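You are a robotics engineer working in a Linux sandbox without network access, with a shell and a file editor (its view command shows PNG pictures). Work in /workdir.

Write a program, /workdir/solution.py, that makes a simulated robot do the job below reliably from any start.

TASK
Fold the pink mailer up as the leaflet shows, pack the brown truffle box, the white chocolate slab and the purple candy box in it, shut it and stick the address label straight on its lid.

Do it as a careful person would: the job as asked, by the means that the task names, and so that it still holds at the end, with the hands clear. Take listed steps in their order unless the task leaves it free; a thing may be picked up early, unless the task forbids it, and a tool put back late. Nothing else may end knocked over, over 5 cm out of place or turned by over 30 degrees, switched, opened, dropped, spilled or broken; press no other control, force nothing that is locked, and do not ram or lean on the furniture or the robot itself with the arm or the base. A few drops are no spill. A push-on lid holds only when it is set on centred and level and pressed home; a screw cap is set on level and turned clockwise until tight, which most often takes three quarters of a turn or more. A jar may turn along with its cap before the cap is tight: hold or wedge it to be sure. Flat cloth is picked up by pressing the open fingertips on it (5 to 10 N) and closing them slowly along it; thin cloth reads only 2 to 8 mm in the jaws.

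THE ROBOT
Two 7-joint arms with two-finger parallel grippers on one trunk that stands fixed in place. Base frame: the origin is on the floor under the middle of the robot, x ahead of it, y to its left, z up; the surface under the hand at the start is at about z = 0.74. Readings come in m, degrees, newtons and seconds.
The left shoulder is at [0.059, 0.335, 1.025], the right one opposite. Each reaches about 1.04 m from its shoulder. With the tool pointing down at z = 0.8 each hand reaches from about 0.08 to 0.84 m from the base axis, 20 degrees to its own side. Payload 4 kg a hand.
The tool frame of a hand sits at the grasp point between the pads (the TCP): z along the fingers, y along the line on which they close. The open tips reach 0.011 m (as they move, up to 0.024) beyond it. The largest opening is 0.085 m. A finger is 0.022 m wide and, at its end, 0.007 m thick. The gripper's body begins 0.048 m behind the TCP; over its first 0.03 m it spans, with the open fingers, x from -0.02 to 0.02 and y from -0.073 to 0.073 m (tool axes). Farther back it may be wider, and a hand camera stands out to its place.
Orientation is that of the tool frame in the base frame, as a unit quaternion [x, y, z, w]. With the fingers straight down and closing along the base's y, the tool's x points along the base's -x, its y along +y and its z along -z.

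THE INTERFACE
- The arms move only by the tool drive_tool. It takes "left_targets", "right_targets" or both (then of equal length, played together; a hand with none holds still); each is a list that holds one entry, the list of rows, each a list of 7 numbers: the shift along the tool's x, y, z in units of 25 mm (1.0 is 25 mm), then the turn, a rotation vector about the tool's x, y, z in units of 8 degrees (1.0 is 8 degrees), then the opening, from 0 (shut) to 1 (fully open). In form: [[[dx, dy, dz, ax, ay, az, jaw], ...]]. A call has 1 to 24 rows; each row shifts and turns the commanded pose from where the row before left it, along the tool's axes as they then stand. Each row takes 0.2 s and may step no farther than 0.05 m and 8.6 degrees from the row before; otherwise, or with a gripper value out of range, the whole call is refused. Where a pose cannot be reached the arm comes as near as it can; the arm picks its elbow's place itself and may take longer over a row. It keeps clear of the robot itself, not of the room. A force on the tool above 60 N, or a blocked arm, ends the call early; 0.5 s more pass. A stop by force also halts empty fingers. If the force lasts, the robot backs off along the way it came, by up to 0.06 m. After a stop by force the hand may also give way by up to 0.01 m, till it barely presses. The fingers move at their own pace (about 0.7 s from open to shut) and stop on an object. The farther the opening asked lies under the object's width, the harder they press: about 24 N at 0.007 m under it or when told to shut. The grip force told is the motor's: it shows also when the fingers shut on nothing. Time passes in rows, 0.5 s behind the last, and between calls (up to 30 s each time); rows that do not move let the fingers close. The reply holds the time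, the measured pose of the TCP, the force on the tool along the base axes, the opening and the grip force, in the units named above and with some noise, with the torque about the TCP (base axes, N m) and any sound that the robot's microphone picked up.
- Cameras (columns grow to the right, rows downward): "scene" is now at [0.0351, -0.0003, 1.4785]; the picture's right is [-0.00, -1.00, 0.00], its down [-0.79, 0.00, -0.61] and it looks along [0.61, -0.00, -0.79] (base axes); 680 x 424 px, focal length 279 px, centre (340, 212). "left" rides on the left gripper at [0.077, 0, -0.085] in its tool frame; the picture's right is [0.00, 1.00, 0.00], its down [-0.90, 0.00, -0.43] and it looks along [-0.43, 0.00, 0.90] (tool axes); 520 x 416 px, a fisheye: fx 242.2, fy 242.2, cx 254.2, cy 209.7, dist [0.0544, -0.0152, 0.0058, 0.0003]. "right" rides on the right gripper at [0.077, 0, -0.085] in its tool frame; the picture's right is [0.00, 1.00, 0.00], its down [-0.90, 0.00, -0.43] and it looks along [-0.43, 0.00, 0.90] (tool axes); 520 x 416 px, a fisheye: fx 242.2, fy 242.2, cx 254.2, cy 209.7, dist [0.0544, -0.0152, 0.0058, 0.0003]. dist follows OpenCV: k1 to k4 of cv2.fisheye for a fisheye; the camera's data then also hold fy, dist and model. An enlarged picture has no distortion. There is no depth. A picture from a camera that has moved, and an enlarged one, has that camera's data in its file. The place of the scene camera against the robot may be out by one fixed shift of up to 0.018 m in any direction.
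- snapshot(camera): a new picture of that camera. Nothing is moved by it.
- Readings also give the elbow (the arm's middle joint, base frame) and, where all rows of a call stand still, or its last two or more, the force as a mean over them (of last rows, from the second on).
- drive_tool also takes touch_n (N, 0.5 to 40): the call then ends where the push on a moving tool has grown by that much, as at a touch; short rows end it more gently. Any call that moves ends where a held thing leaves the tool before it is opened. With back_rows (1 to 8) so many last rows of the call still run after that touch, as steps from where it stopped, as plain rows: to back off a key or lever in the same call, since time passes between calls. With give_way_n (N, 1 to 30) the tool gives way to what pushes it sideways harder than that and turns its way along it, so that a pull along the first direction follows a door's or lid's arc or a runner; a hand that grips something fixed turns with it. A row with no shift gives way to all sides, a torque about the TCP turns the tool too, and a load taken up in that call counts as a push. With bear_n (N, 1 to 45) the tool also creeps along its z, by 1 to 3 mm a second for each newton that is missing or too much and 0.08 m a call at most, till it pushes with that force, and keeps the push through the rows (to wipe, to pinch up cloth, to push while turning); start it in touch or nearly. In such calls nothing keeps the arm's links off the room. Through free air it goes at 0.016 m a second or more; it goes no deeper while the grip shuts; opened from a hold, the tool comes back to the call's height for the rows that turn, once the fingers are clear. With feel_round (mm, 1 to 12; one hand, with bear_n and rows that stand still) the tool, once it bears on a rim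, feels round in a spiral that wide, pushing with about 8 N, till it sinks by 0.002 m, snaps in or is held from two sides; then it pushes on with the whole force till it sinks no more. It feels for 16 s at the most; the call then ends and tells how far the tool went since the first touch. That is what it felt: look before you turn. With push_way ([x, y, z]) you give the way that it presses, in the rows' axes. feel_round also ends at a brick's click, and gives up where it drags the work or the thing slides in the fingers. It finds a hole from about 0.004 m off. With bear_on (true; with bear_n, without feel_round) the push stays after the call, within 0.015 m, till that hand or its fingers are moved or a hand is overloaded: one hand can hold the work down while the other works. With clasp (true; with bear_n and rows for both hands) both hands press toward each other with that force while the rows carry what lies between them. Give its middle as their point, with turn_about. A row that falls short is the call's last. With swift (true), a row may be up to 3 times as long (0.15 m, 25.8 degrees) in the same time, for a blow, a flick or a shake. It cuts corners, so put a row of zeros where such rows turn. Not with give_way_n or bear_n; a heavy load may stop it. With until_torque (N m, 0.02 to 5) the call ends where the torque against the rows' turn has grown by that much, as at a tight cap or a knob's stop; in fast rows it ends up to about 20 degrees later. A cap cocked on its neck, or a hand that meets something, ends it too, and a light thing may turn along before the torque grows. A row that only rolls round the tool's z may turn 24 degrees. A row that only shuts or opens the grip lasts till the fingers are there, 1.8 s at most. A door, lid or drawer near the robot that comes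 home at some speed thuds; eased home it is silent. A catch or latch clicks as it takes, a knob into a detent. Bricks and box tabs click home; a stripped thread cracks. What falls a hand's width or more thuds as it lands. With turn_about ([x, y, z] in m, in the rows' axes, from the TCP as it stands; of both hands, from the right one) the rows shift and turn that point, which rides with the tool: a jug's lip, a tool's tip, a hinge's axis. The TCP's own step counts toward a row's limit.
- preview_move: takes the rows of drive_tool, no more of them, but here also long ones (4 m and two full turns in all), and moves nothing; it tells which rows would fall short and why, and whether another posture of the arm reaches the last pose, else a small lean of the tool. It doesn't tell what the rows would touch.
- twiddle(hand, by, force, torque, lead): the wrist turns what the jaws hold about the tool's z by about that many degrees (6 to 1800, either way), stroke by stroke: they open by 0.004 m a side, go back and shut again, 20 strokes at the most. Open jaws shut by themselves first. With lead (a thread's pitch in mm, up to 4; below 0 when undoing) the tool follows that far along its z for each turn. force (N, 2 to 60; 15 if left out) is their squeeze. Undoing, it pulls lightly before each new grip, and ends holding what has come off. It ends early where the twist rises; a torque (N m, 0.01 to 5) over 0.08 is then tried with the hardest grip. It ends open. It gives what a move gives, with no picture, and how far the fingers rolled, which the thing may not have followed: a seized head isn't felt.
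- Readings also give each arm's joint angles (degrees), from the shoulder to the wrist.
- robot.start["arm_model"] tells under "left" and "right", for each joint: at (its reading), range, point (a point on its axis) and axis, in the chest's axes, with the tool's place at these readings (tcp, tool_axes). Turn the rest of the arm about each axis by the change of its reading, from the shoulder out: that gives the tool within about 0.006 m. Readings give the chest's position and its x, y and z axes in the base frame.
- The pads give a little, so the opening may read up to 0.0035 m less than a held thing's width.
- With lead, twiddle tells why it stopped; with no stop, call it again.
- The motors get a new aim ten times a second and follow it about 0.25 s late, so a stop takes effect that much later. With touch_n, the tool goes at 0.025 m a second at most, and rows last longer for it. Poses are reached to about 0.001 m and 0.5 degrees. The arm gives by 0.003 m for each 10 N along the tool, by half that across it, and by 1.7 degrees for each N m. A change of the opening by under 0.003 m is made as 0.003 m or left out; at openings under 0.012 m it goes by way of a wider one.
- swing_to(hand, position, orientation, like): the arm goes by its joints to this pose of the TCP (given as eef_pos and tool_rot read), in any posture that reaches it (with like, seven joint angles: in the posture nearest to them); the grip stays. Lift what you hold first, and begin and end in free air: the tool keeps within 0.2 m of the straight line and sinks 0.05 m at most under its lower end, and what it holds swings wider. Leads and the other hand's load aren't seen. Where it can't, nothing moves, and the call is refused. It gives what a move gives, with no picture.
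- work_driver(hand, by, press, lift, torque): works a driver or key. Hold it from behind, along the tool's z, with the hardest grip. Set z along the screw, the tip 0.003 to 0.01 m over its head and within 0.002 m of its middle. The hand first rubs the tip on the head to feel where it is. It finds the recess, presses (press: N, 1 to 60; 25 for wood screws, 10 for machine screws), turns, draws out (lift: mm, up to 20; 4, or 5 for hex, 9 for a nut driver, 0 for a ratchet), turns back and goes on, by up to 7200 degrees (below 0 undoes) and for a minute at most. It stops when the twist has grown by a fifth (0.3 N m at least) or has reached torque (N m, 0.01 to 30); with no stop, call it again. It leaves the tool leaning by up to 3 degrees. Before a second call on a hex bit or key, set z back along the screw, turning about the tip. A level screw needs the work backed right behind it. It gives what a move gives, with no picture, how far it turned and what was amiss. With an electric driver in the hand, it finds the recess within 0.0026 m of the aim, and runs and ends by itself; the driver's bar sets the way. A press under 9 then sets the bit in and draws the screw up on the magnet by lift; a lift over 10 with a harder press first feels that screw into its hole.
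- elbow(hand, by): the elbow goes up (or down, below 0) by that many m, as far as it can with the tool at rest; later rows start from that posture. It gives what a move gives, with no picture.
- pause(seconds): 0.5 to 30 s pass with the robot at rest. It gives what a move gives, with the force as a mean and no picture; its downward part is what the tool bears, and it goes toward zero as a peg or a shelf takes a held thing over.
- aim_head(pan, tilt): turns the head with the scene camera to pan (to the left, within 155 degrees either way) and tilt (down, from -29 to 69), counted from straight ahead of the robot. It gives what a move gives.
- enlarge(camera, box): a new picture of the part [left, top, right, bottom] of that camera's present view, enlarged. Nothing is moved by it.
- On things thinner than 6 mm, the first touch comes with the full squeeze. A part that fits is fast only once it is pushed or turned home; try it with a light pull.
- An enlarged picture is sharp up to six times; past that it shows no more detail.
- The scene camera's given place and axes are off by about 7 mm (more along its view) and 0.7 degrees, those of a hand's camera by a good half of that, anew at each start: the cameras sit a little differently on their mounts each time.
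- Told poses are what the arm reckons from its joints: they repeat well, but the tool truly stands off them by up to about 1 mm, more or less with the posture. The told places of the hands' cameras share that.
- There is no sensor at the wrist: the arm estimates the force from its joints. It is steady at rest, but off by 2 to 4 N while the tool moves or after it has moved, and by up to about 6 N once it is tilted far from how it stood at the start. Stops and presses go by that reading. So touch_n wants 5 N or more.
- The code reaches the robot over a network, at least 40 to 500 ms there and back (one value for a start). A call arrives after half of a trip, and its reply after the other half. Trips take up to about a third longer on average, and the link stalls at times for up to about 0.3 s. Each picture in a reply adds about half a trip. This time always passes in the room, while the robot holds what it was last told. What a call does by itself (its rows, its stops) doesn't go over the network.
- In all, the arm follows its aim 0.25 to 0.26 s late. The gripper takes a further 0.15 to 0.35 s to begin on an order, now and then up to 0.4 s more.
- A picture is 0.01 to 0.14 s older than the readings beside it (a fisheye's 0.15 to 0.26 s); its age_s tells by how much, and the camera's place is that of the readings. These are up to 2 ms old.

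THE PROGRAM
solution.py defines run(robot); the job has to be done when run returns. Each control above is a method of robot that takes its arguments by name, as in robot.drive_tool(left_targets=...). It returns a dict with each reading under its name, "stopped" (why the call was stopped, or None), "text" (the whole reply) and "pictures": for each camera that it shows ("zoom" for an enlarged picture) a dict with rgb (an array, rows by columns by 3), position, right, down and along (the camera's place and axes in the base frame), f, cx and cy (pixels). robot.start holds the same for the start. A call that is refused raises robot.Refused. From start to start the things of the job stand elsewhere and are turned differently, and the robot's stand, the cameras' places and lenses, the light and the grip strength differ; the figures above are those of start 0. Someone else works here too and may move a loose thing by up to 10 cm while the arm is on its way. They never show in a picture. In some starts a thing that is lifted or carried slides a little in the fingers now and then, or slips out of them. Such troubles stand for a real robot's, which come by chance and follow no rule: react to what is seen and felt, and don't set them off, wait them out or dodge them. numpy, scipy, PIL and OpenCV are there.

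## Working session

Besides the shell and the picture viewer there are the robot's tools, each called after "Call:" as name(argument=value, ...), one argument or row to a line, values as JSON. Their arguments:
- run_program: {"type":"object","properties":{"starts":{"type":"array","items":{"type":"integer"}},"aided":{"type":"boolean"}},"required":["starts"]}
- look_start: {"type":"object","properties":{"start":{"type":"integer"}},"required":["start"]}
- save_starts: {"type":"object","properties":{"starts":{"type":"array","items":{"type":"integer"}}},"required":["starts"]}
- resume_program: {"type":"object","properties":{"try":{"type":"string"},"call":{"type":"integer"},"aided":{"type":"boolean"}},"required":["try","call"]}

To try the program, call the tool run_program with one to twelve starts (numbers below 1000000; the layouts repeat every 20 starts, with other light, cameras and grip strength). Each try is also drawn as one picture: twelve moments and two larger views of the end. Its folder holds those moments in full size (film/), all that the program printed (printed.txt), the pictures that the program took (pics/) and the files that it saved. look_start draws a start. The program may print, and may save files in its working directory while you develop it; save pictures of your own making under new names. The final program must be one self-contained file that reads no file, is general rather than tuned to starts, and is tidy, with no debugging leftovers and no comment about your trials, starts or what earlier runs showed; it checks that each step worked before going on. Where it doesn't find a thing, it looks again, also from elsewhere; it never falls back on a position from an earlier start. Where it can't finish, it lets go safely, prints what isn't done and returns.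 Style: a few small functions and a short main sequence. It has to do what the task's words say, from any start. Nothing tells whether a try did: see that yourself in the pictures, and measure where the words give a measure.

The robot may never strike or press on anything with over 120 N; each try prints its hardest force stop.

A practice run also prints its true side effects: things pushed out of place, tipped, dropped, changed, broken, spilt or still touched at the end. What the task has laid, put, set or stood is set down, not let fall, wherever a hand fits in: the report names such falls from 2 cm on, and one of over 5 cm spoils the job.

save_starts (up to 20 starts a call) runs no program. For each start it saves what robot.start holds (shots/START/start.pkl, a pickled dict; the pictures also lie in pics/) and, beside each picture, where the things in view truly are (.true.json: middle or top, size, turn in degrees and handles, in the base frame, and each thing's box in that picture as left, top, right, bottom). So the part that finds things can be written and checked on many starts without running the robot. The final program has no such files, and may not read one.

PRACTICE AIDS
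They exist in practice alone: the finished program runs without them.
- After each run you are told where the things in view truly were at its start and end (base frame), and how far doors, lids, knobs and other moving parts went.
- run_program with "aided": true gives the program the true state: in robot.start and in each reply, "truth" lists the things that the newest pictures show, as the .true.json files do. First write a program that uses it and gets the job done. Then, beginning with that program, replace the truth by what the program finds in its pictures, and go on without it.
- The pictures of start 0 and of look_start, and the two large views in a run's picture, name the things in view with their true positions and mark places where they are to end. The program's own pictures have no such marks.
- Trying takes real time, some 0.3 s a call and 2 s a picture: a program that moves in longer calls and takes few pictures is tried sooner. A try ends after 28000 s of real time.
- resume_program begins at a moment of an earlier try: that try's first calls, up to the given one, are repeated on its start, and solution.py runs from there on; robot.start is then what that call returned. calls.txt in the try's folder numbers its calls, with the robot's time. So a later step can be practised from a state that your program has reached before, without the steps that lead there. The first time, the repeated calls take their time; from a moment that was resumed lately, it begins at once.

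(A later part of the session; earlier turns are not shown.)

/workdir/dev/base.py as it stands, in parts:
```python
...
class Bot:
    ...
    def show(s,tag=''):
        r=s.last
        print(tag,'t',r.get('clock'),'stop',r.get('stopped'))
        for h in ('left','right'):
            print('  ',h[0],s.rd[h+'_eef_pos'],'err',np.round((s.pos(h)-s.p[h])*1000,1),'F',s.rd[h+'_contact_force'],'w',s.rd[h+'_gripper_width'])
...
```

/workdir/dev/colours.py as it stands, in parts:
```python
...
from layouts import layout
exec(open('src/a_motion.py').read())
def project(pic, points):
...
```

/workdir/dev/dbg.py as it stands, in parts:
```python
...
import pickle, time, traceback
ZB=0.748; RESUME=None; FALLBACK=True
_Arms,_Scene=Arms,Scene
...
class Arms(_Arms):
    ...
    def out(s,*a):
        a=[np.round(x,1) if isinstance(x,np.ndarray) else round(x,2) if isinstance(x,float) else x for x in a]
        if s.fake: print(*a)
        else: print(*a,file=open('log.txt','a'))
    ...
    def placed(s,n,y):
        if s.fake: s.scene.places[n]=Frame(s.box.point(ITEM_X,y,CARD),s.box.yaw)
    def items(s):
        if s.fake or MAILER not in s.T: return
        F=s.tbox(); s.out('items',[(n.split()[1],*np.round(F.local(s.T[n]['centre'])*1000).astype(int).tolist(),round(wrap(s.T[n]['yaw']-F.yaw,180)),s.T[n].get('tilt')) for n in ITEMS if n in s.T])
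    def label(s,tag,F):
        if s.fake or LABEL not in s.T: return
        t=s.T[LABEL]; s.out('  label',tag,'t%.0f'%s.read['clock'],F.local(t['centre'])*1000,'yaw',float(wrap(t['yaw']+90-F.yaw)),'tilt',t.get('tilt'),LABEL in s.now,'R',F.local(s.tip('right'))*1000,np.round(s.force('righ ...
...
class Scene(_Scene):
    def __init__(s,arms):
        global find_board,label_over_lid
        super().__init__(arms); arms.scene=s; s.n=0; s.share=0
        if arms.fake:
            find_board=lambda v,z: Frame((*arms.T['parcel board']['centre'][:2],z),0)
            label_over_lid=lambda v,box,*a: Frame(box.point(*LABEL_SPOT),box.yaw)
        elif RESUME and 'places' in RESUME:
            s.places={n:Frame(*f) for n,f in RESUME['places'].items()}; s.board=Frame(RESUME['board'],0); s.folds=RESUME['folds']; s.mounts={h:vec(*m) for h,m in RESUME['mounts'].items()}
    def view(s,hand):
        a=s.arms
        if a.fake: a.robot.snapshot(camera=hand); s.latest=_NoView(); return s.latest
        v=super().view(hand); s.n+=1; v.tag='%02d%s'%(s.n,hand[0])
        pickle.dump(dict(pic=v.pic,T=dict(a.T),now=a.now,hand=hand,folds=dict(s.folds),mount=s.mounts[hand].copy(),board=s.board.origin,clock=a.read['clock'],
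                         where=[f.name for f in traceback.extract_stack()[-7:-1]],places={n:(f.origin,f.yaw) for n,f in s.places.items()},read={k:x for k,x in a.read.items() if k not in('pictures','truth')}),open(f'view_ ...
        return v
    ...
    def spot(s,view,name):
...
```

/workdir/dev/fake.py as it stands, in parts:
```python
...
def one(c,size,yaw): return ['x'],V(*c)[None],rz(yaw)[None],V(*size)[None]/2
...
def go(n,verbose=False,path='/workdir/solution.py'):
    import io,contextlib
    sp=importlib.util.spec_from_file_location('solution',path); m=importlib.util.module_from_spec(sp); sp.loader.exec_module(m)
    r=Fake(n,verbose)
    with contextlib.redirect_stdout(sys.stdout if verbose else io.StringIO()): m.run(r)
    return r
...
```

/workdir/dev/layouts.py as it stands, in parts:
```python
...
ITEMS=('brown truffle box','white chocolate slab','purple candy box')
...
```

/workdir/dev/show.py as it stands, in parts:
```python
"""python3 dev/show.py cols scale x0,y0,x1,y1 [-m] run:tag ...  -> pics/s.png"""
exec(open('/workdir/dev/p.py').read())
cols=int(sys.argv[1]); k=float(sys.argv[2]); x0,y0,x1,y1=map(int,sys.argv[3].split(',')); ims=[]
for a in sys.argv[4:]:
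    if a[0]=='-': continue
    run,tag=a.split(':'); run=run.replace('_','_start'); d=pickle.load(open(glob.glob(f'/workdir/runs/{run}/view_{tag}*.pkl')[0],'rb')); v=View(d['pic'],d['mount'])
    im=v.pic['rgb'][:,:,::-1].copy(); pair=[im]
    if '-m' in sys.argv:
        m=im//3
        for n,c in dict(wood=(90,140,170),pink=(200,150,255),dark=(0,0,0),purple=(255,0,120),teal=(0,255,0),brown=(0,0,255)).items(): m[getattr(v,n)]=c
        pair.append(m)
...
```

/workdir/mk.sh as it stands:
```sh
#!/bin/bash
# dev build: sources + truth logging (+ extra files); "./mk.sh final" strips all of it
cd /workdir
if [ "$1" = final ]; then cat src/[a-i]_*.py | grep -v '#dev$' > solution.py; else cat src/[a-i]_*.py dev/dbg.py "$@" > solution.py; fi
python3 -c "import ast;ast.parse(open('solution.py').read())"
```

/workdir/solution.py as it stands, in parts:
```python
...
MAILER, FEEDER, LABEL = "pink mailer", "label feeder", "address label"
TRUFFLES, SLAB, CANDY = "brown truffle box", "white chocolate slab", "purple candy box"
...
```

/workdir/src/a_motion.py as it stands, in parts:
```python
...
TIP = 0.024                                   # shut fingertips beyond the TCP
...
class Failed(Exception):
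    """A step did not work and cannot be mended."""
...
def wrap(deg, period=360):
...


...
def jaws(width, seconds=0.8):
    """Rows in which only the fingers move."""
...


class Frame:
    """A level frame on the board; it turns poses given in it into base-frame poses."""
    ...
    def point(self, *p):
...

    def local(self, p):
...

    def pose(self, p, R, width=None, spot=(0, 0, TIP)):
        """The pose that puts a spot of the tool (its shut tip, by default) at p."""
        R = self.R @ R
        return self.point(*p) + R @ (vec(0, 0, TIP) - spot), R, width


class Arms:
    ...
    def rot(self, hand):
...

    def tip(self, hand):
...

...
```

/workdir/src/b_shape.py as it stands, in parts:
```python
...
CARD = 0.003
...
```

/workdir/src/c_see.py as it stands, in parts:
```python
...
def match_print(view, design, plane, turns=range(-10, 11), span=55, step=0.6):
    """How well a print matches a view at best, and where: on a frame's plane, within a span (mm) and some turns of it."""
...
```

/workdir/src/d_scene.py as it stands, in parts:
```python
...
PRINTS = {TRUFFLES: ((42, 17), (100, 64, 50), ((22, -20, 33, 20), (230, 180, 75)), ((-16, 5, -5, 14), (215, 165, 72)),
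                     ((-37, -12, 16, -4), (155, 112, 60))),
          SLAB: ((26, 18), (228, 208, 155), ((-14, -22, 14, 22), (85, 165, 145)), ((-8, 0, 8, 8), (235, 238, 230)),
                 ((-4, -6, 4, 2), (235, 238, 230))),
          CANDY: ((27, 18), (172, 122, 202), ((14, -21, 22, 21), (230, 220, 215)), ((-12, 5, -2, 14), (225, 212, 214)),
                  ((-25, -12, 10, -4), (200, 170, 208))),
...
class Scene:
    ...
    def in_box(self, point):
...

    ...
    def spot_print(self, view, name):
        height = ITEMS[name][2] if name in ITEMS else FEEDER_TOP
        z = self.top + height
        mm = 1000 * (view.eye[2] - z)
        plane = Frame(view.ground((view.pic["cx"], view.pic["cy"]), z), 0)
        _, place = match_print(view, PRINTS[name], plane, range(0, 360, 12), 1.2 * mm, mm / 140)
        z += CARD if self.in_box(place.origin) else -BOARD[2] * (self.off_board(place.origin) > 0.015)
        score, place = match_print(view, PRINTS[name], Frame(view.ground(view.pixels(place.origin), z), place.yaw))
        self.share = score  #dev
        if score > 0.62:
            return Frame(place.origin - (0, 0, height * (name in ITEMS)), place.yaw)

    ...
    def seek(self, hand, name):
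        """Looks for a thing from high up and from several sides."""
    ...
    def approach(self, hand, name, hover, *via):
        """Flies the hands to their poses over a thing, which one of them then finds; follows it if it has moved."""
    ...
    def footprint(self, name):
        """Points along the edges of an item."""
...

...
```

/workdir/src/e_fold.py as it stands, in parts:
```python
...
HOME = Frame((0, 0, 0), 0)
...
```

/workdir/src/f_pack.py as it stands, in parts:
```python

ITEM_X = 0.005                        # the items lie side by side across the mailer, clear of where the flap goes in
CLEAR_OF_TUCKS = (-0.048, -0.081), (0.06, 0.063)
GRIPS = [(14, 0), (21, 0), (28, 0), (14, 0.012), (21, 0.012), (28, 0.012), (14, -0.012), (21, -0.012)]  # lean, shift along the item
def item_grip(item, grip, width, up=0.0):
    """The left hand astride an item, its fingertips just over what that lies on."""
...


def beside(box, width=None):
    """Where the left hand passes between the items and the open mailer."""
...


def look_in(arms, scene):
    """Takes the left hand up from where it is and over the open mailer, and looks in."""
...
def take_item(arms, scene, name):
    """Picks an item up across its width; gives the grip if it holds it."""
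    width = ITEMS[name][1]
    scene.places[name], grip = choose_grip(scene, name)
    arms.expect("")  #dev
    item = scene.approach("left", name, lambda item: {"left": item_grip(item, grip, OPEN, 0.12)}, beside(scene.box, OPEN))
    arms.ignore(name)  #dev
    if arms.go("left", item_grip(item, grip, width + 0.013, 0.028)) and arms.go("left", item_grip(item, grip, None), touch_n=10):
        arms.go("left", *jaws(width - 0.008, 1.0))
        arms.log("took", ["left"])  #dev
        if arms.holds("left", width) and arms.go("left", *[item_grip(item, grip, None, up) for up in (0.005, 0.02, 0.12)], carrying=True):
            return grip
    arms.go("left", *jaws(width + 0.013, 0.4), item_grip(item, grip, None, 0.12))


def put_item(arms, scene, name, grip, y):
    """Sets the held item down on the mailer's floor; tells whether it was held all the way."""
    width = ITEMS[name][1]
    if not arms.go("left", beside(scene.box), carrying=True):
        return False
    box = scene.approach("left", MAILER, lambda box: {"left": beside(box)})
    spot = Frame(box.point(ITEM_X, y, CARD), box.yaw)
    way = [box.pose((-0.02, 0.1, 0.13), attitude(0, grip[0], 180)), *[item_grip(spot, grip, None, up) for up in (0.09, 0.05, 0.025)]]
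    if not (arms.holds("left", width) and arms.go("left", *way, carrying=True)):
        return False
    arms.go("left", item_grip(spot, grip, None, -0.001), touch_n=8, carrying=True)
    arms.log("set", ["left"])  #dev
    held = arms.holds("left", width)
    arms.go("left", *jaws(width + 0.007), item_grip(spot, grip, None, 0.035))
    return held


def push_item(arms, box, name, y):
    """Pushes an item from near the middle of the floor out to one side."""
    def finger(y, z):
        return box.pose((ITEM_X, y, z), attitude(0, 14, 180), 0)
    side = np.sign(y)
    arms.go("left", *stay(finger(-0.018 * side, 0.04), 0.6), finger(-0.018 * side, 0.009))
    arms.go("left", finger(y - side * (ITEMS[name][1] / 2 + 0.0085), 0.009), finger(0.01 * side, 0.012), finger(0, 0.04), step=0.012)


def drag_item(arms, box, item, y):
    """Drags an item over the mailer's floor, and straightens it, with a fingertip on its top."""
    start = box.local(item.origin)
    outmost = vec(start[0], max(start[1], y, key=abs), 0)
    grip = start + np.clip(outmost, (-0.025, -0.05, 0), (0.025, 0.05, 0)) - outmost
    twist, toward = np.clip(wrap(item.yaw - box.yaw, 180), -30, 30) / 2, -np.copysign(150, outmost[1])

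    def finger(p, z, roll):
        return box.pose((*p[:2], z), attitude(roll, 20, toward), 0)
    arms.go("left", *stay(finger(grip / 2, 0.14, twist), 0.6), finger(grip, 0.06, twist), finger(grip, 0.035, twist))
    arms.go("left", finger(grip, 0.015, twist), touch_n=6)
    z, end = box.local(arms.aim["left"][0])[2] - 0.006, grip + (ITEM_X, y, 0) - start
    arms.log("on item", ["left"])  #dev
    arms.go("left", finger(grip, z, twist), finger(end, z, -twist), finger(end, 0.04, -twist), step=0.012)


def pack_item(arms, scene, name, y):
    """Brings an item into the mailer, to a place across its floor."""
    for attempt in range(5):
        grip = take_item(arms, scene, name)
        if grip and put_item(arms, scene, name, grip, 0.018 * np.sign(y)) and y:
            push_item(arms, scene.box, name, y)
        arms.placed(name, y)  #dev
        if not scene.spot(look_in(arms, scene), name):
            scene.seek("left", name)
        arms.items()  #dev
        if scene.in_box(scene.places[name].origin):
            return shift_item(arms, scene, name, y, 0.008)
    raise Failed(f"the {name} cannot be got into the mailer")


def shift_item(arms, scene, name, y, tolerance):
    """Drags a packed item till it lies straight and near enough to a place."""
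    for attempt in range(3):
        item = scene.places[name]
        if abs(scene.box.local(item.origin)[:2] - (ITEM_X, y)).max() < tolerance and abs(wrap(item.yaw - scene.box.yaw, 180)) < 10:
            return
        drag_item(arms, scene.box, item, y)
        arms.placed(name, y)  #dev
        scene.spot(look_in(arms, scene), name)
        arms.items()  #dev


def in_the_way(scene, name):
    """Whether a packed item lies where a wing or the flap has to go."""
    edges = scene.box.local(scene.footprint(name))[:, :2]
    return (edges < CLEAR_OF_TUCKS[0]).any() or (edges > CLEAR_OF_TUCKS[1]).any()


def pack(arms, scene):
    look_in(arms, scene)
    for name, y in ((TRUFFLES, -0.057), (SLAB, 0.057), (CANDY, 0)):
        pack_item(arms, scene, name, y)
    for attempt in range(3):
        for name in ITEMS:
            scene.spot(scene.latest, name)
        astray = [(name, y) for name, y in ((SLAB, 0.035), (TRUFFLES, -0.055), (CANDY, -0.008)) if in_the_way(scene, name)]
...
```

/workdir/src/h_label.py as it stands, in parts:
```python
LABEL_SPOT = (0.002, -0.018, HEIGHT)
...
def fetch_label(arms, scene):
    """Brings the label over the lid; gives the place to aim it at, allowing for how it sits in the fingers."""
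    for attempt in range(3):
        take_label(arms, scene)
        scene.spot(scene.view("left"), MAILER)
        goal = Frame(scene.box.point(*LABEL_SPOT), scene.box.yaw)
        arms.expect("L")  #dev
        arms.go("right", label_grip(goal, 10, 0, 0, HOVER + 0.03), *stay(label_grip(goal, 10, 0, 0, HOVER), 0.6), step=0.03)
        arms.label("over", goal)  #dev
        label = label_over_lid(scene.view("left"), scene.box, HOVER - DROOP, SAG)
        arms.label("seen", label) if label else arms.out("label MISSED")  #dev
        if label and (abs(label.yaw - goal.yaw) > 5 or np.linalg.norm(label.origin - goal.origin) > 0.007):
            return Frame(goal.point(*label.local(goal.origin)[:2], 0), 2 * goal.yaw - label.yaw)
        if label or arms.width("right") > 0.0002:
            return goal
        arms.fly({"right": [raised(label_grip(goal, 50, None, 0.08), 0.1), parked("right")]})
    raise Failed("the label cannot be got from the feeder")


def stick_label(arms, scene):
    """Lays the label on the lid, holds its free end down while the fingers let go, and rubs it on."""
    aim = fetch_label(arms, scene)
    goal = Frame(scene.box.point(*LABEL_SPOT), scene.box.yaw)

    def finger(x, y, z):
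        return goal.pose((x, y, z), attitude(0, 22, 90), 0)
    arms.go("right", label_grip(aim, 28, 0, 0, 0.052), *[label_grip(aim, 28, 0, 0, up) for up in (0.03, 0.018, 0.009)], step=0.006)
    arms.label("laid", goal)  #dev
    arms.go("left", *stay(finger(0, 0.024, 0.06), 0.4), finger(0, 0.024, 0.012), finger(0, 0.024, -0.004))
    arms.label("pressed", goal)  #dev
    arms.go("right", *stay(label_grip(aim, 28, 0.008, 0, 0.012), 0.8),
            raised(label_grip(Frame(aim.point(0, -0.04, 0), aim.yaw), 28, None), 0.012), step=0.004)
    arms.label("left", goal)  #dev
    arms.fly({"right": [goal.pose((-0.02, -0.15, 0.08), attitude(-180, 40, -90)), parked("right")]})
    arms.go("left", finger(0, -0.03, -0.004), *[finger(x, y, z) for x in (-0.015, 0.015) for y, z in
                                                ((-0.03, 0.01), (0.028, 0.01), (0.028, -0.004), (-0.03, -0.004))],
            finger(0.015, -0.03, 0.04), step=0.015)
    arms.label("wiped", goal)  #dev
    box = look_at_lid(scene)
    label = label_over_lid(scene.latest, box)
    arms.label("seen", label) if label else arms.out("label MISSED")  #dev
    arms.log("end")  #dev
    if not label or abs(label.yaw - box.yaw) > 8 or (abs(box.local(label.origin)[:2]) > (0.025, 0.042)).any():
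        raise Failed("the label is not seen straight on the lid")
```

```bash
cd /workdir; python3 - <<'E'
s=open('src/f_pack.py').read()
s=s.replace("ITEM_X = 0.005  ","ITEM_X = 0.004  ").replace("(-0.048, -0.081), (0.06, 0.063)","(-0.048, -0.08), (0.06, 0.063)")
old=s[s.index("def put_item("):s.index("    spot = Frame(box.point(ITEM_X, y, CARD)")]
new='''def true_grip(arms, view, name, grip):
    """The grip on the held item as a view shows it: the item may have slid along in the fingers."""
    p, R, _ = item_grip(HOME, grip, 0)
    top = Frame((0, 0, 0), 0)
    top.R = arms.rot("left") @ R.T
    top.origin = arms.tip("left") + top.R @ ((0, 0, ITEMS[name][2]) - p)
    score, seen = match_print(view, PRINTS[name], top, (-2, 0, 2, 178, 180, 182), 75)
    arms.out("  in hand %.2f" % score, top.local(seen.origin) * 1000)  #dev
    return grip[0], grip[1] - top.local(seen.origin)[0] * (score > 0.55)


def put_item(arms, scene, name, grip, y):
    """Sets the held item down on the mailer's floor; tells whether it was held all the way."""
    width, box = ITEMS[name][1], scene.box
    if not arms.go("left", beside(box), carrying=True):
        return False
    seen = scene.approach("left", MAILER, lambda box: {"left": beside(box)})
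    if np.linalg.norm(seen.origin - box.origin) > 0.007 or abs(seen.yaw - box.yaw) > 2:
        box = seen
    scene.places[MAILER], grip = box, true_grip(arms, scene.latest, name, grip)
'''
s=s.replace(old,new)
s=s.replace("ITEMS[name][1] / 2 + 0.0085","ITEMS[name][1] / 2 + 0.0098")
s=s.replace("(-0.025, -0.05, 0), (0.025, 0.05, 0)","(-0.025, -0.052, 0), (0.025, 0.052, 0)").replace("-np.copysign(150, outmost[1])","-np.copysign(162, outmost[1])")
s=s.replace('''    z, end = box.local(arms.aim["left"][0])[2] - 0.006, grip + (ITEM_X, y, 0) - start
''','''    z, way = box.local(arms.aim["left"][0])[2] - 0.006, ((ITEM_X, y, 0) - start) * (1, 1, 0)
    end = grip + way * (1 + 0.003 / max(0.003, np.linalg.norm(way)))
''')
old=s[s.index("def pack_item("):]
new='''def pack_item(arms, scene, name, y):
    """Brings an item into the mailer, and to a place across its floor."""
    for attempt in range(5):
        grip = take_item(arms, scene, name)
        if grip and put_item(arms, scene, name, grip, 0.018 * np.sign(y)) and y:
            push_item(arms, scene.box, name, y)
        arms.placed(name, y)  #dev
        if not scene.spot(look_in(arms, scene), name):
            scene.seek("left", name)
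        arms.items()  #dev
        if scene.in_box(scene.places[name].origin):
            break
    else:
        raise Failed(f"the {name} cannot be got into the mailer")
    for attempt in range(3):
        item = scene.places[name]
        if abs(scene.box.local(item.origin)[:2] - (ITEM_X, y)).max() < 0.008 and abs(wrap(item.yaw - scene.box.yaw, 180)) < 10:
            break
        drag_item(arms, scene.box, item, y)
        arms.placed(name, y)  #dev
        scene.spot(look_in(arms, scene), name)
        arms.items()  #dev


def in_the_way(scene, name):
    """Whether a packed item lies where a wing or the flap has to go."""
    edges = scene.box.local(scene.footprint(name))[:, :2]
    return (edges < CLEAR_OF_TUCKS[0]).any() or (edges > CLEAR_OF_TUCKS[1]).any()


def pack(arms, scene):
    """Packs the items with room for the fingers between them, then closes them up clear of the lid's wings."""
    look_in(arms, scene)
    for name, y in ((TRUFFLES, -0.055), (SLAB, 0.057), (CANDY, 0.001)):
        pack_item(arms, scene, name, y)
    for attempt in range(8):
        if not all([scene.spot(scene.latest, name) and scene.in_box(scene.places[name].origin) for name in ITEMS]):
            look_in(arms, scene)
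            continue
        astray = [(name, y) for name, y in ((SLAB, 0.036), (TRUFFLES, -0.053), (CANDY, -0.008)) if in_the_way(scene, name)]
        if not astray:
            return
        name, y = astray[0]
        drag_item(arms, scene.box, scene.places[name], y)
        arms.placed(name, y)  #dev
        look_in(arms, scene)
        arms.items()  #dev
    raise Failed("the items are not all seen in the mailer, clear of its lid")
'''
s=s.replace(old,new)
open('src/f_pack.py','w').write(s)
s=open('dev/dbg.py').read()
s=s.replace("global find_board,label_over_lid","global find_board,label_over_lid,true_grip").replace("            label_over_lid=lambda","            true_grip=lambda a,v,n,g: g\n            label_over_lid=lambda")
open('dev/dbg.py','w').write(s)
E
./mk.sh; python3 dev/fake.py 0 | cut -c1-150; python3 dev/bench.py '048_start1' items
```

```text
time [412]
take_edge:698/lift_edge:673 | left low 1 ALL
fold_side:975/fold_ears:884 | left link-LLW 2 ALL
pack:1160/drag_item:1114 | left link-LWT -2 ALL
pack:1160/drag_item:1114 | left link-LIW -2 ALL
shut:1289/press_lid:1268 | left knuckle-LOW 0 ALL
shut:1289/press_lid:1268 | left knuckle-LWT 0 ALL
shut:1289/press_lid:1268 | left j4 margin 3 ALL
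fetch_label:1332/take_label:1312 | right tip-label feeder 8 ALL
stick_label:1359 | right tip-RLW 1 ALL
stick_label:1359 | right tip-RWT 2 ALL
stick_label:1359 | right tip-RIW 2 ALL
stick_label:1359 | right tip-ROW 2 ALL
candy     look_in      27/41 score [0.83 0.91] mean [-0.3  0.3 -0. ] sd [1.  1.4 0.7] max [2.2 2.6 2. ] missed<=0.33
candy     seek         3/4 score [0.91 0.93] mean [-1.4  0.2  0.3] sd [1.5 0.4 0.5] max [3.3 0.7 1. ] missed<=0.17
candy     survey       2/4 score [0.93 0.94] mean [ 0.2 -1.   0. ] sd [0.3 4.1 0. ] max [0.5 5.1 0. ] missed<=0.18
candy     take_item    9/15 score [0.87 0.93] mean [ 0.1 -0.1  0.3] sd [1.7 1.5 0.5] max [3.2 2.3 1. ] missed<=0.37
candy     two_views    4/8 score [0.9 0.9] mean [4.3 1.1 0.2] sd [2.9 6.5 0.4] max [ 7.7 12.   1. ] missed<=0.27
chocolate look_in      35/41 score [0.87 0.93] mean [-0.3 -1.2 -0. ] sd [1.  1.  1.4] max [2.2 3.2 7. ] missed<=0.29
chocolate seek         3/4 score [0.92 0.94] mean [ 1.5 -0.4  0. ] sd [1.1 0.7 0. ] max [3.1 1.  0. ] missed<=0.31
chocolate survey       4/4 score [0.92 0.94] mean [-0.7 -0.4  0. ] sd [3.8 2.5 0. ] max [6.4 3.7 0. ]
chocolate take_item    6/15 score [0.92 0.95] mean [-0.9  0.   0. ] sd [1.7 1.1 0. ] max [3.7 2.1 0. ] missed<=0.55
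chocolate two_views    5/8 score [0.87 0.91] mean [ 2.1 -2.9  0. ] sd [6.  4.3 0.6] max [9.2 7.6 1. ] missed<=0.31
truffle   look_in      38/41 score [0.68 0.72] mean [-0.5  1.5  0.2] sd [0.9 1.5 1.7] max [4.  3.7 3. ] missed<=0.36
truffle   seek         2/4 score [0.88 0.91] mean [ 0.8 -0.4 -0.5] sd [0.9 0.9 0.5] max [1.7 1.3 1. ] missed<=0.32
truffle   survey       3/4 score [0.87 0.89] mean [ 2.1  1.  -0.7] sd [4.7 2.4 0.5] max [6.  3.9 1. ] missed<=0.27
truffle   take_item    5/15 score [0.83 0.89] mean [-0.3  0.3 -0.8] sd [0.6 0.9 0.4] max [1.3 1.3 1. ] missed<=0.32
truffle   two_views    6/8 score [0.75 0.83] mean [1.  0.1 1.3] sd [1.5 3.9 3.9] max [ 2.6  7.  10. ] missed<=0.33
```

```bash
cd /workdir; sed -i 's/(-0.025, -0.052, 0), (0.025, 0.052, 0)/(-0.025, -0.051, 0), (0.025, 0.051, 0)/; s/np.copysign(162, outmost/np.copysign(152, outmost/' src/f_pack.py; sed -i 's/if score > 0.62:/if score > 0.55:/' src/d_scene.py; ./mk.sh; python3 dev/fake.py 0 | grep -i "drag\|error"; ./lg.sh 048_start19 | sed -n '/^took     t297/,+4p' | cut -c1-130;  ./lg.sh 048_start19 | grep -B1 "^took     t297" | cut -c1-130; grep -n " s " runs/048_start19/calls.txt | awk '$2>290 && $2<300' | cut -c1-100
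```

```text
took     t297 | d0,1,1 y-0 TF=11
  see 23l mailer 0.93 0.2s err -0.2,-0.9,-0.1 was -0.5,-1.5,0.2 lid=0
  see 23l chocolate 0.015 0.0s err -2.9,0.0,-1.1 was 63.0,66.3,-3.3
items [('truffle', 4, -58, 12, -1, 0), ('chocolate', -19, 255, 8, 67, 0), ('candy', 246, 391, 9, -31, 0)]
  see 24l chocolate 0.007 0.0s err -0.9,1.1,-0.1 was -2.9,0.0,-1.1
  see 22l chocolate 0.007 0.0s err -0.7,1.2,0.7 was -0.3,0.1,-1.1
took     t297 | d0,1,1 y-0 TF=11
127:127 291.7 s drive_tool
128:128 291.8 s snapshot
129:129 293.3 s drive_tool
130:130 295.1 s drive_tool
131:131 297.4 s drive_tool
132:132 299.4 s drive_tool
```

```bash
cd /workdir; python3 - <<'E'
s=open('src/f_pack.py').read()
old=s[s.index('    if arms.go("left", item_grip(item, grip, width + 0.013, 0.028))'):s.index('        arms.go("left", *jaws(width - 0.008, 1.0))')]
new='''    arms.go("left", item_grip(item, grip, width + 0.013, 0.035))
    there = scene.spot(scene.view("left"), name) and scene.places[name].near(item, 0.008, 8)
    if there and arms.go("left", item_grip(item, grip, None, 0.025), item_grip(item, grip, None), touch_n=10):
'''
s=s.replace(old,new)
s=s.replace("    if np.linalg.norm(seen.origin - box.origin) > 0.007 or abs(seen.yaw - box.yaw) > 2:\n        box = seen\n","    box = box if seen.near(box, 0.007, 2) else seen       # the look from above was the sharper one\n")
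s=s.replace('''        if abs(scene.box.local(item.origin)[:2] - (ITEM_X, y)).max() < 0.008 and abs(wrap(item.yaw - scene.box.yaw, 180)) < 10:''','''        if item.near(Frame(scene.box.point(ITEM_X, y, 0), scene.box.yaw), 0.009, 10):''')
open('src/f_pack.py','w').write(s)
s=open('src/a_motion.py').read()
s=s.replace('''    def pose(self, p, R, width=None, spot=(0, 0, TIP)):''','''    def near(self, place, distance, angle):
        """Whether another place, seen from above, is within a distance and (either way round) an angle of this one."""
        return np.linalg.norm(self.local(place.origin)[:2]) < distance and abs(wrap(place.yaw - self.yaw, 180)) < angle

    def pose(self, p, R, width=None, spot=(0, 0, TIP)):''')
open('src/a_motion.py','w').write(s)
s=open('src/h_label.py').read()
s=s.replace("if label and (abs(label.yaw - goal.yaw) > 5 or np.linalg.norm(label.origin - goal.origin) > 0.007):","if label and not label.near(goal, 0.007, 5):")
s=s.replace("    if not label or abs(label.yaw - box.yaw) > 8 or (abs(box.local(label.origin)[:2]) > (0.025, 0.042)).any():","    if not (label and label.near(Frame(box.point(*LABEL_SPOT), box.yaw), 0.02, 8)):")
open('src/h_label.py','w').write(s)
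E
sed -i 's/FALLBACK=True/FALLBACK=False/' dev/dbg.py; ./mk.sh; python3 dev/fake.py 0 | grep -i "time\|error\|item"
```

```text
time [414]
```

Call:
run_program(
  starts=[4,6,7,8,10,12,13,15,16,18],
  aided=true,
)

```text
start 4: the program ran to its end; ended at 496 s after 201 calls; force stops 0; side effects: none; picture: runs/049_start4/film.png
truly, at the start (base frame, m): pink mailer middle [0.465, -0.02, 0.749], turned -90.0 degrees; brown truffle box middle [0.53, 0.318, 0.757], turned -133.0 degrees; pink mailer inside top [0.469, -0.02, 0.751], turned -90.0 degrees; white chocolate slab middle [0.688, 0.226, 0.756], turned 98.0 degrees; purple candy box middle [0.64, 0.358, 0.757], turned 137.0 degrees; address label middle [0.513, -0.34, 0.824], turned -90.0 degrees; pink mailer right back ear middle [0.552, -0.135, 0.749], turned to 0.0 degrees (shut 90.0, open 0.0); pink mailer right outer wall middle [0.465, -0.145, 0.749], turned to 0.0 degrees (shut 90.0, open 0.0); pink mailer right wall top middle [0.465, -0.18, 0.749], turned to -0.0 degrees (shut 90.0, open 0.0); pink mailer right inner wall middle [0.465, -0.214, 0.749], turned to -0.0 degrees (shut 90.0, open 0.0); pink mailer right lid wing middle [0.64, -0.125, 0.749], turned to 0.0 degrees (shut 90.0, open 0.0); pink mailer back wall middle [0.553, -0.02, 0.749], turned to -0.0 degrees (shut 90.0, open 0.0); label feeder middle [0.571, -0.34, 0.785], turned -90.0 degrees; pink mailer right front ear middle [0.378, -0.135, 0.749], turned to -0.0 degrees (shut 90.0, open 0.0); parcel board middle [0.56, -0.02, 0.744], turned -90.0 degrees; pink mailer lid middle [0.639, -0.02, 0.749], turned to 0.0 degrees (shut 90.0, open 0.0)
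truly, at the end (base frame, m): pink mailer middle [0.472, -0.036, 0.749], turned -90.0 degrees; brown truffle box middle [0.472, -0.096, 0.76], turned 179.0 degrees; pink mailer inside top [0.476, -0.037, 0.751], turned -90.0 degrees; white chocolate slab middle [0.478, 0.028, 0.759], turned 0.0 degrees; purple candy box middle [0.479, -0.004, 0.77], turned 0.0 degrees; address label middle [0.513, -0.34, 0.823], turned -90.0 degrees; label feeder middle [0.571, -0.34, 0.785], turned -90.0 degrees; pink mailer right lid wing middle [0.529, -0.142, 0.868], turned to 0.1 degrees (shut 90.0, open 0.0); pink mailer right wall top middle [0.472, -0.127, 0.812], turned to 92.0 degrees (shut 90.0, open 0.0); red checked napkin middle [0.743, 0.513, 0.76], its own corners [[0.638, 0.537, 0.741], [0.693, 0.462, 0.741], [0.704, 0.434, 0.741], [0.854, 0.583, 0.741]], 26% lying open; pink mailer left lid wing middle [0.53, 0.068, 0.868], turned to 0.2 degrees (shut 90.0, open 0.0); pink mailer right outer wall middle [0.472, -0.13, 0.781], turned to 89.6 degrees (shut 90.0, open 0.0); pink t-shirt middle [0.716, -0.579, 0.772], its own corners (two of the hem, then the upper outer ends) [[0.721, -0.658, 0.741], [0.712, -0.586, 0.741], [0.814, -0.529, 0.741], [0.639, -0.633, 0.741]], the middle of its top edge [0.738, -0.495, 0.745], 20% lying open; pink mailer tuck flap middle [0.526, -0.037, 0.95], turned to 11.0 degrees (shut 90.0, open 0.0); pink mailer right inner wall middle [0.472, -0.123, 0.781], turned to 87.3 degrees (shut 90.0, open 0.0); pink mailer lid middle [0.53, -0.037, 0.867], turned to -0.3 degrees (shut 90.0, open 0.0)
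truly, parts that move: pink mailer right back ear turns from 90 (shut) to 0 (open) degrees: 0 at the start, -39.9 to 171.9 on the way, 89.5 at the end; pink mailer right outer wall turns from 90 (shut) to 0 (open) degrees: 0 at the start, -0.2 to 90.1 on the way, 89.6 at the end; pink mailer right wall top turns from 90 (shut) to 0 (open) degrees: -0 at the start, -0 to 98.7 on the way, 92 at the end; pink mailer right inner wall turns from 90 (shut) to 0 (open) degrees: -0 at the start, -0 to 109.2 on the way, 87.3 at the end; pink mailer right lid wing turns from 90 (shut) to 0 (open) degrees: 0 at the start, 0 to 0.1 on the way, 0.1 at the end; pink mailer back wall turns from 90 (shut) to 0 (open) degrees: -0 at the start, -0.1 to 162.4 on the way, 89.5 at the end; pink mailer right front ear turns from 90 (shut) to 0 (open) degrees: -0 at the start, -0 to 158 on the way, 89.5 at the end; pink mailer lid turns from 90 (shut) to 0 (open) degrees: 0 at the start, -1.1 to 6 on the way, -0.3 at the end
Stopped: the items are not all seen in the mailer, clear of its lid. Not done: pack it, shut it, stick the label on.

start 6: the program ran to its end; ended at 394 s after 181 calls; force stops 0; side effects: none; picture: runs/049_start6/film.png
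truly, at the start (base frame, m): pink mailer middle [0.415, -0.02, 0.749], turned -90.0 degrees; brown truffle box middle [0.648, 0.333, 0.757], turned 59.0 degrees; pink mailer inside top [0.419, -0.02, 0.751], turned -90.0 degrees; white chocolate slab middle [0.507, 0.316, 0.756], turned 74.0 degrees; purple candy box middle [0.401, 0.367, 0.757], turned -123.0 degrees; address label middle [0.463, -0.34, 0.824], turned -90.0 degrees; pink mailer right back ear middle [0.502, -0.135, 0.749], turned to 0.0 degrees (shut 90.0, open 0.0); pink mailer right lid wing middle [0.59, -0.125, 0.749], turned to 0.0 degrees (shut 90.0, open 0.0); pink mailer right outer wall middle [0.415, -0.145, 0.749], turned to 0.0 degrees (shut 90.0, open 0.0); pink mailer right wall top middle [0.415, -0.18, 0.749], turned to -0.0 degrees (shut 90.0, open 0.0); pink mailer back wall middle [0.503, -0.02, 0.749], turned to -0.0 degrees (shut 90.0, open 0.0); pink mailer right inner wall middle [0.415, -0.214, 0.749], turned to -0.0 degrees (shut 90.0, open 0.0); parcel board middle [0.51, -0.02, 0.744], turned -90.0 degrees; pink mailer lid middle [0.589, -0.02, 0.749], turned to 0.0 degrees (shut 90.0, open 0.0); label feeder middle [0.521, -0.34, 0.785], turned -90.0 degrees; pink mailer tuck flap middle [0.672, -0.02, 0.749], turned to 0.0 degrees (shut 90.0, open 0.0)
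truly, at the end (base frame, m): pink mailer middle [0.47, -0.026, 0.749], turned -90.0 degrees; brown truffle box middle [0.477, -0.087, 0.76], turned 1.0 degrees; pink mailer inside top [0.474, -0.026, 0.751], turned -90.0 degrees; white chocolate slab middle [0.48, 0.035, 0.759], turned -5.0 degrees; purple candy box middle [0.482, -0.002, 0.772], turned -5.0 degrees; address label middle [0.463, -0.34, 0.823], turned -90.0 degrees; label feeder middle [0.521, -0.34, 0.785], turned -90.0 degrees; pink mailer right lid wing middle [0.529, -0.131, 0.868], turned to 0.2 degrees (shut 90.0, open 0.0); red checked napkin middle [0.693, 0.513, 0.76], its own corners [[0.588, 0.536, 0.741], [0.643, 0.462, 0.741], [0.654, 0.433, 0.741], [0.805, 0.583, 0.741]], 26% lying open; pink t-shirt middle [0.666, -0.579, 0.772], its own corners (two of the hem, then the upper outer ends) [[0.67, -0.658, 0.741], [0.662, -0.586, 0.741], [0.764, -0.53, 0.741], [0.589, -0.634, 0.741]], the middle of its top edge [0.688, -0.495, 0.745], 20% lying open; pink mailer left lid wing middle [0.528, 0.08, 0.868], turned to 0.1 degrees (shut 90.0, open 0.0); pink mailer right wall top middle [0.471, -0.116, 0.812], turned to 92.1 degrees (shut 90.0, open 0.0); pink mailer right outer wall middle [0.471, -0.119, 0.781], turned to 89.6 degrees (shut 90.0, open 0.0); pink mailer tuck flap middle [0.524, -0.025, 0.95], turned to 11.5 degrees (shut 90.0, open 0.0); pink mailer right inner wall middle [0.471, -0.112, 0.781], turned to 87.3 degrees (shut 90.0, open 0.0); pink mailer left wall top middle [0.47, 0.065, 0.812], turned to 92.7 degrees (shut 90.0, open 0.0)
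truly, parts that move: pink mailer right back ear turns from 90 (shut) to 0 (open) degrees: 0 at the start, -38.9 to 172 on the way, 89.5 at the end; pink mailer right lid wing turns from 90 (shut) to 0 (open) degrees: 0 at the start, 0 to 0.2 on the way, 0.2 at the end; pink mailer right outer wall turns from 90 (shut) to 0 (open) degrees: 0 at the start, -0.1 to 90.4 on the way, 89.6 at the end; pink mailer right wall top turns from 90 (shut) to 0 (open) degrees: -0 at the start, -0 to 98.9 on the way, 92.1 at the end; pink mailer back wall turns from 90 (shut) to 0 (open) degrees: -0 at the start, -0 to 162.5 on the way, 89.4 at the end; pink mailer right inner wall turns from 90 (shut) to 0 (open) degrees: -0 at the start, -0 to 109.3 on the way, 87.3 at the end; pink mailer lid turns from 90 (shut) to 0 (open) degrees: 0 at the start, -0.9 to 5.8 on the way, -0.1 at the end; pink mailer tuck flap turns from 90 (shut) to 0 (open) degrees: 0 at the start, 0 to 44.8 on the way, 11.5 at the end
Stopped: the purple candy box is not to be seen. Not done: pack it, shut it, stick the label on.

start 7: the program ran to its end; ended at 435 s after 170 calls; force stops 0; side effects: none; picture: runs/049_start7/film.png
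truly, at the start (base frame, m): pink mailer middle [0.415, -0.02, 0.749], turned -90.0 degrees; brown truffle box middle [0.345, 0.344, 0.757], turned -25.0 degrees; pink mailer inside top [0.419, -0.02, 0.751], turned -90.0 degrees; white chocolate slab middle [0.477, 0.354, 0.756], turned 89.0 degrees; purple candy box middle [0.488, 0.261, 0.757], turned -34.0 degrees; address label middle [0.463, -0.34, 0.824], turned -90.0 degrees; pink mailer right back ear middle [0.502, -0.135, 0.749], turned to 0.0 degrees (shut 90.0, open 0.0); pink mailer right lid wing middle [0.59, -0.125, 0.749], turned to 0.0 degrees (shut 90.0, open 0.0); pink mailer right outer wall middle [0.415, -0.145, 0.749], turned to 0.0 degrees (shut 90.0, open 0.0); pink mailer right wall top middle [0.415, -0.18, 0.749], turned to -0.0 degrees (shut 90.0, open 0.0); pink mailer back wall middle [0.503, -0.02, 0.749], turned to -0.0 degrees (shut 90.0, open 0.0); parcel board middle [0.51, -0.02, 0.744], turned -90.0 degrees; pink mailer right inner wall middle [0.415, -0.214, 0.749], turned to -0.0 degrees (shut 90.0, open 0.0); pink mailer lid middle [0.589, -0.02, 0.749], turned to 0.0 degrees (shut 90.0, open 0.0); label feeder middle [0.521, -0.34, 0.785], turned -90.0 degrees; pink mailer left inner wall middle [0.415, 0.174, 0.749], turned to -0.0 degrees (shut 90.0, open 0.0)
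truly, at the end (base frame, m): pink mailer middle [0.473, -0.041, 0.749], turned -90.0 degrees; brown truffle box middle [0.477, -0.101, 0.76], turned 180.0 degrees; pink mailer inside top [0.477, -0.041, 0.751], turned -90.0 degrees; white chocolate slab middle [0.484, 0.019, 0.759], turned -7.0 degrees; purple candy box middle [0.481, -0.008, 0.774], turned 173.0 degrees; address label middle [0.464, -0.34, 0.823], turned -90.0 degrees; label feeder middle [0.522, -0.34, 0.785], turned -90.0 degrees; pink mailer right lid wing middle [0.531, -0.146, 0.868], turned to 0.2 degrees (shut 90.0, open 0.0); red checked napkin middle [0.693, 0.513, 0.76], its own corners [[0.588, 0.537, 0.741], [0.643, 0.462, 0.741], [0.654, 0.434, 0.741], [0.804, 0.583, 0.741]], 26% lying open; pink t-shirt middle [0.666, -0.579, 0.772], its own corners (two of the hem, then the upper outer ends) [[0.671, -0.658, 0.741], [0.662, -0.586, 0.741], [0.764, -0.529, 0.741], [0.589, -0.633, 0.741]], the middle of its top edge [0.688, -0.495, 0.745], 20% lying open; pink mailer right wall top middle [0.474, -0.131, 0.812], turned to 92.6 degrees (shut 90.0, open 0.0); pink mailer right outer wall middle [0.474, -0.134, 0.781], turned to 89.6 degrees (shut 90.0, open 0.0); pink mailer tuck flap middle [0.524, -0.041, 0.949], turned to 15.6 degrees (shut 90.0, open 0.0); pink mailer right inner wall middle [0.474, -0.127, 0.781], turned to 86.8 degrees (shut 90.0, open 0.0); pink mailer left lid wing middle [0.53, 0.064, 0.868], turned to 0.1 degrees (shut 90.0, open 0.0); pink mailer lid middle [0.531, -0.041, 0.867], turned to -0.1 degrees (shut 90.0, open 0.0)
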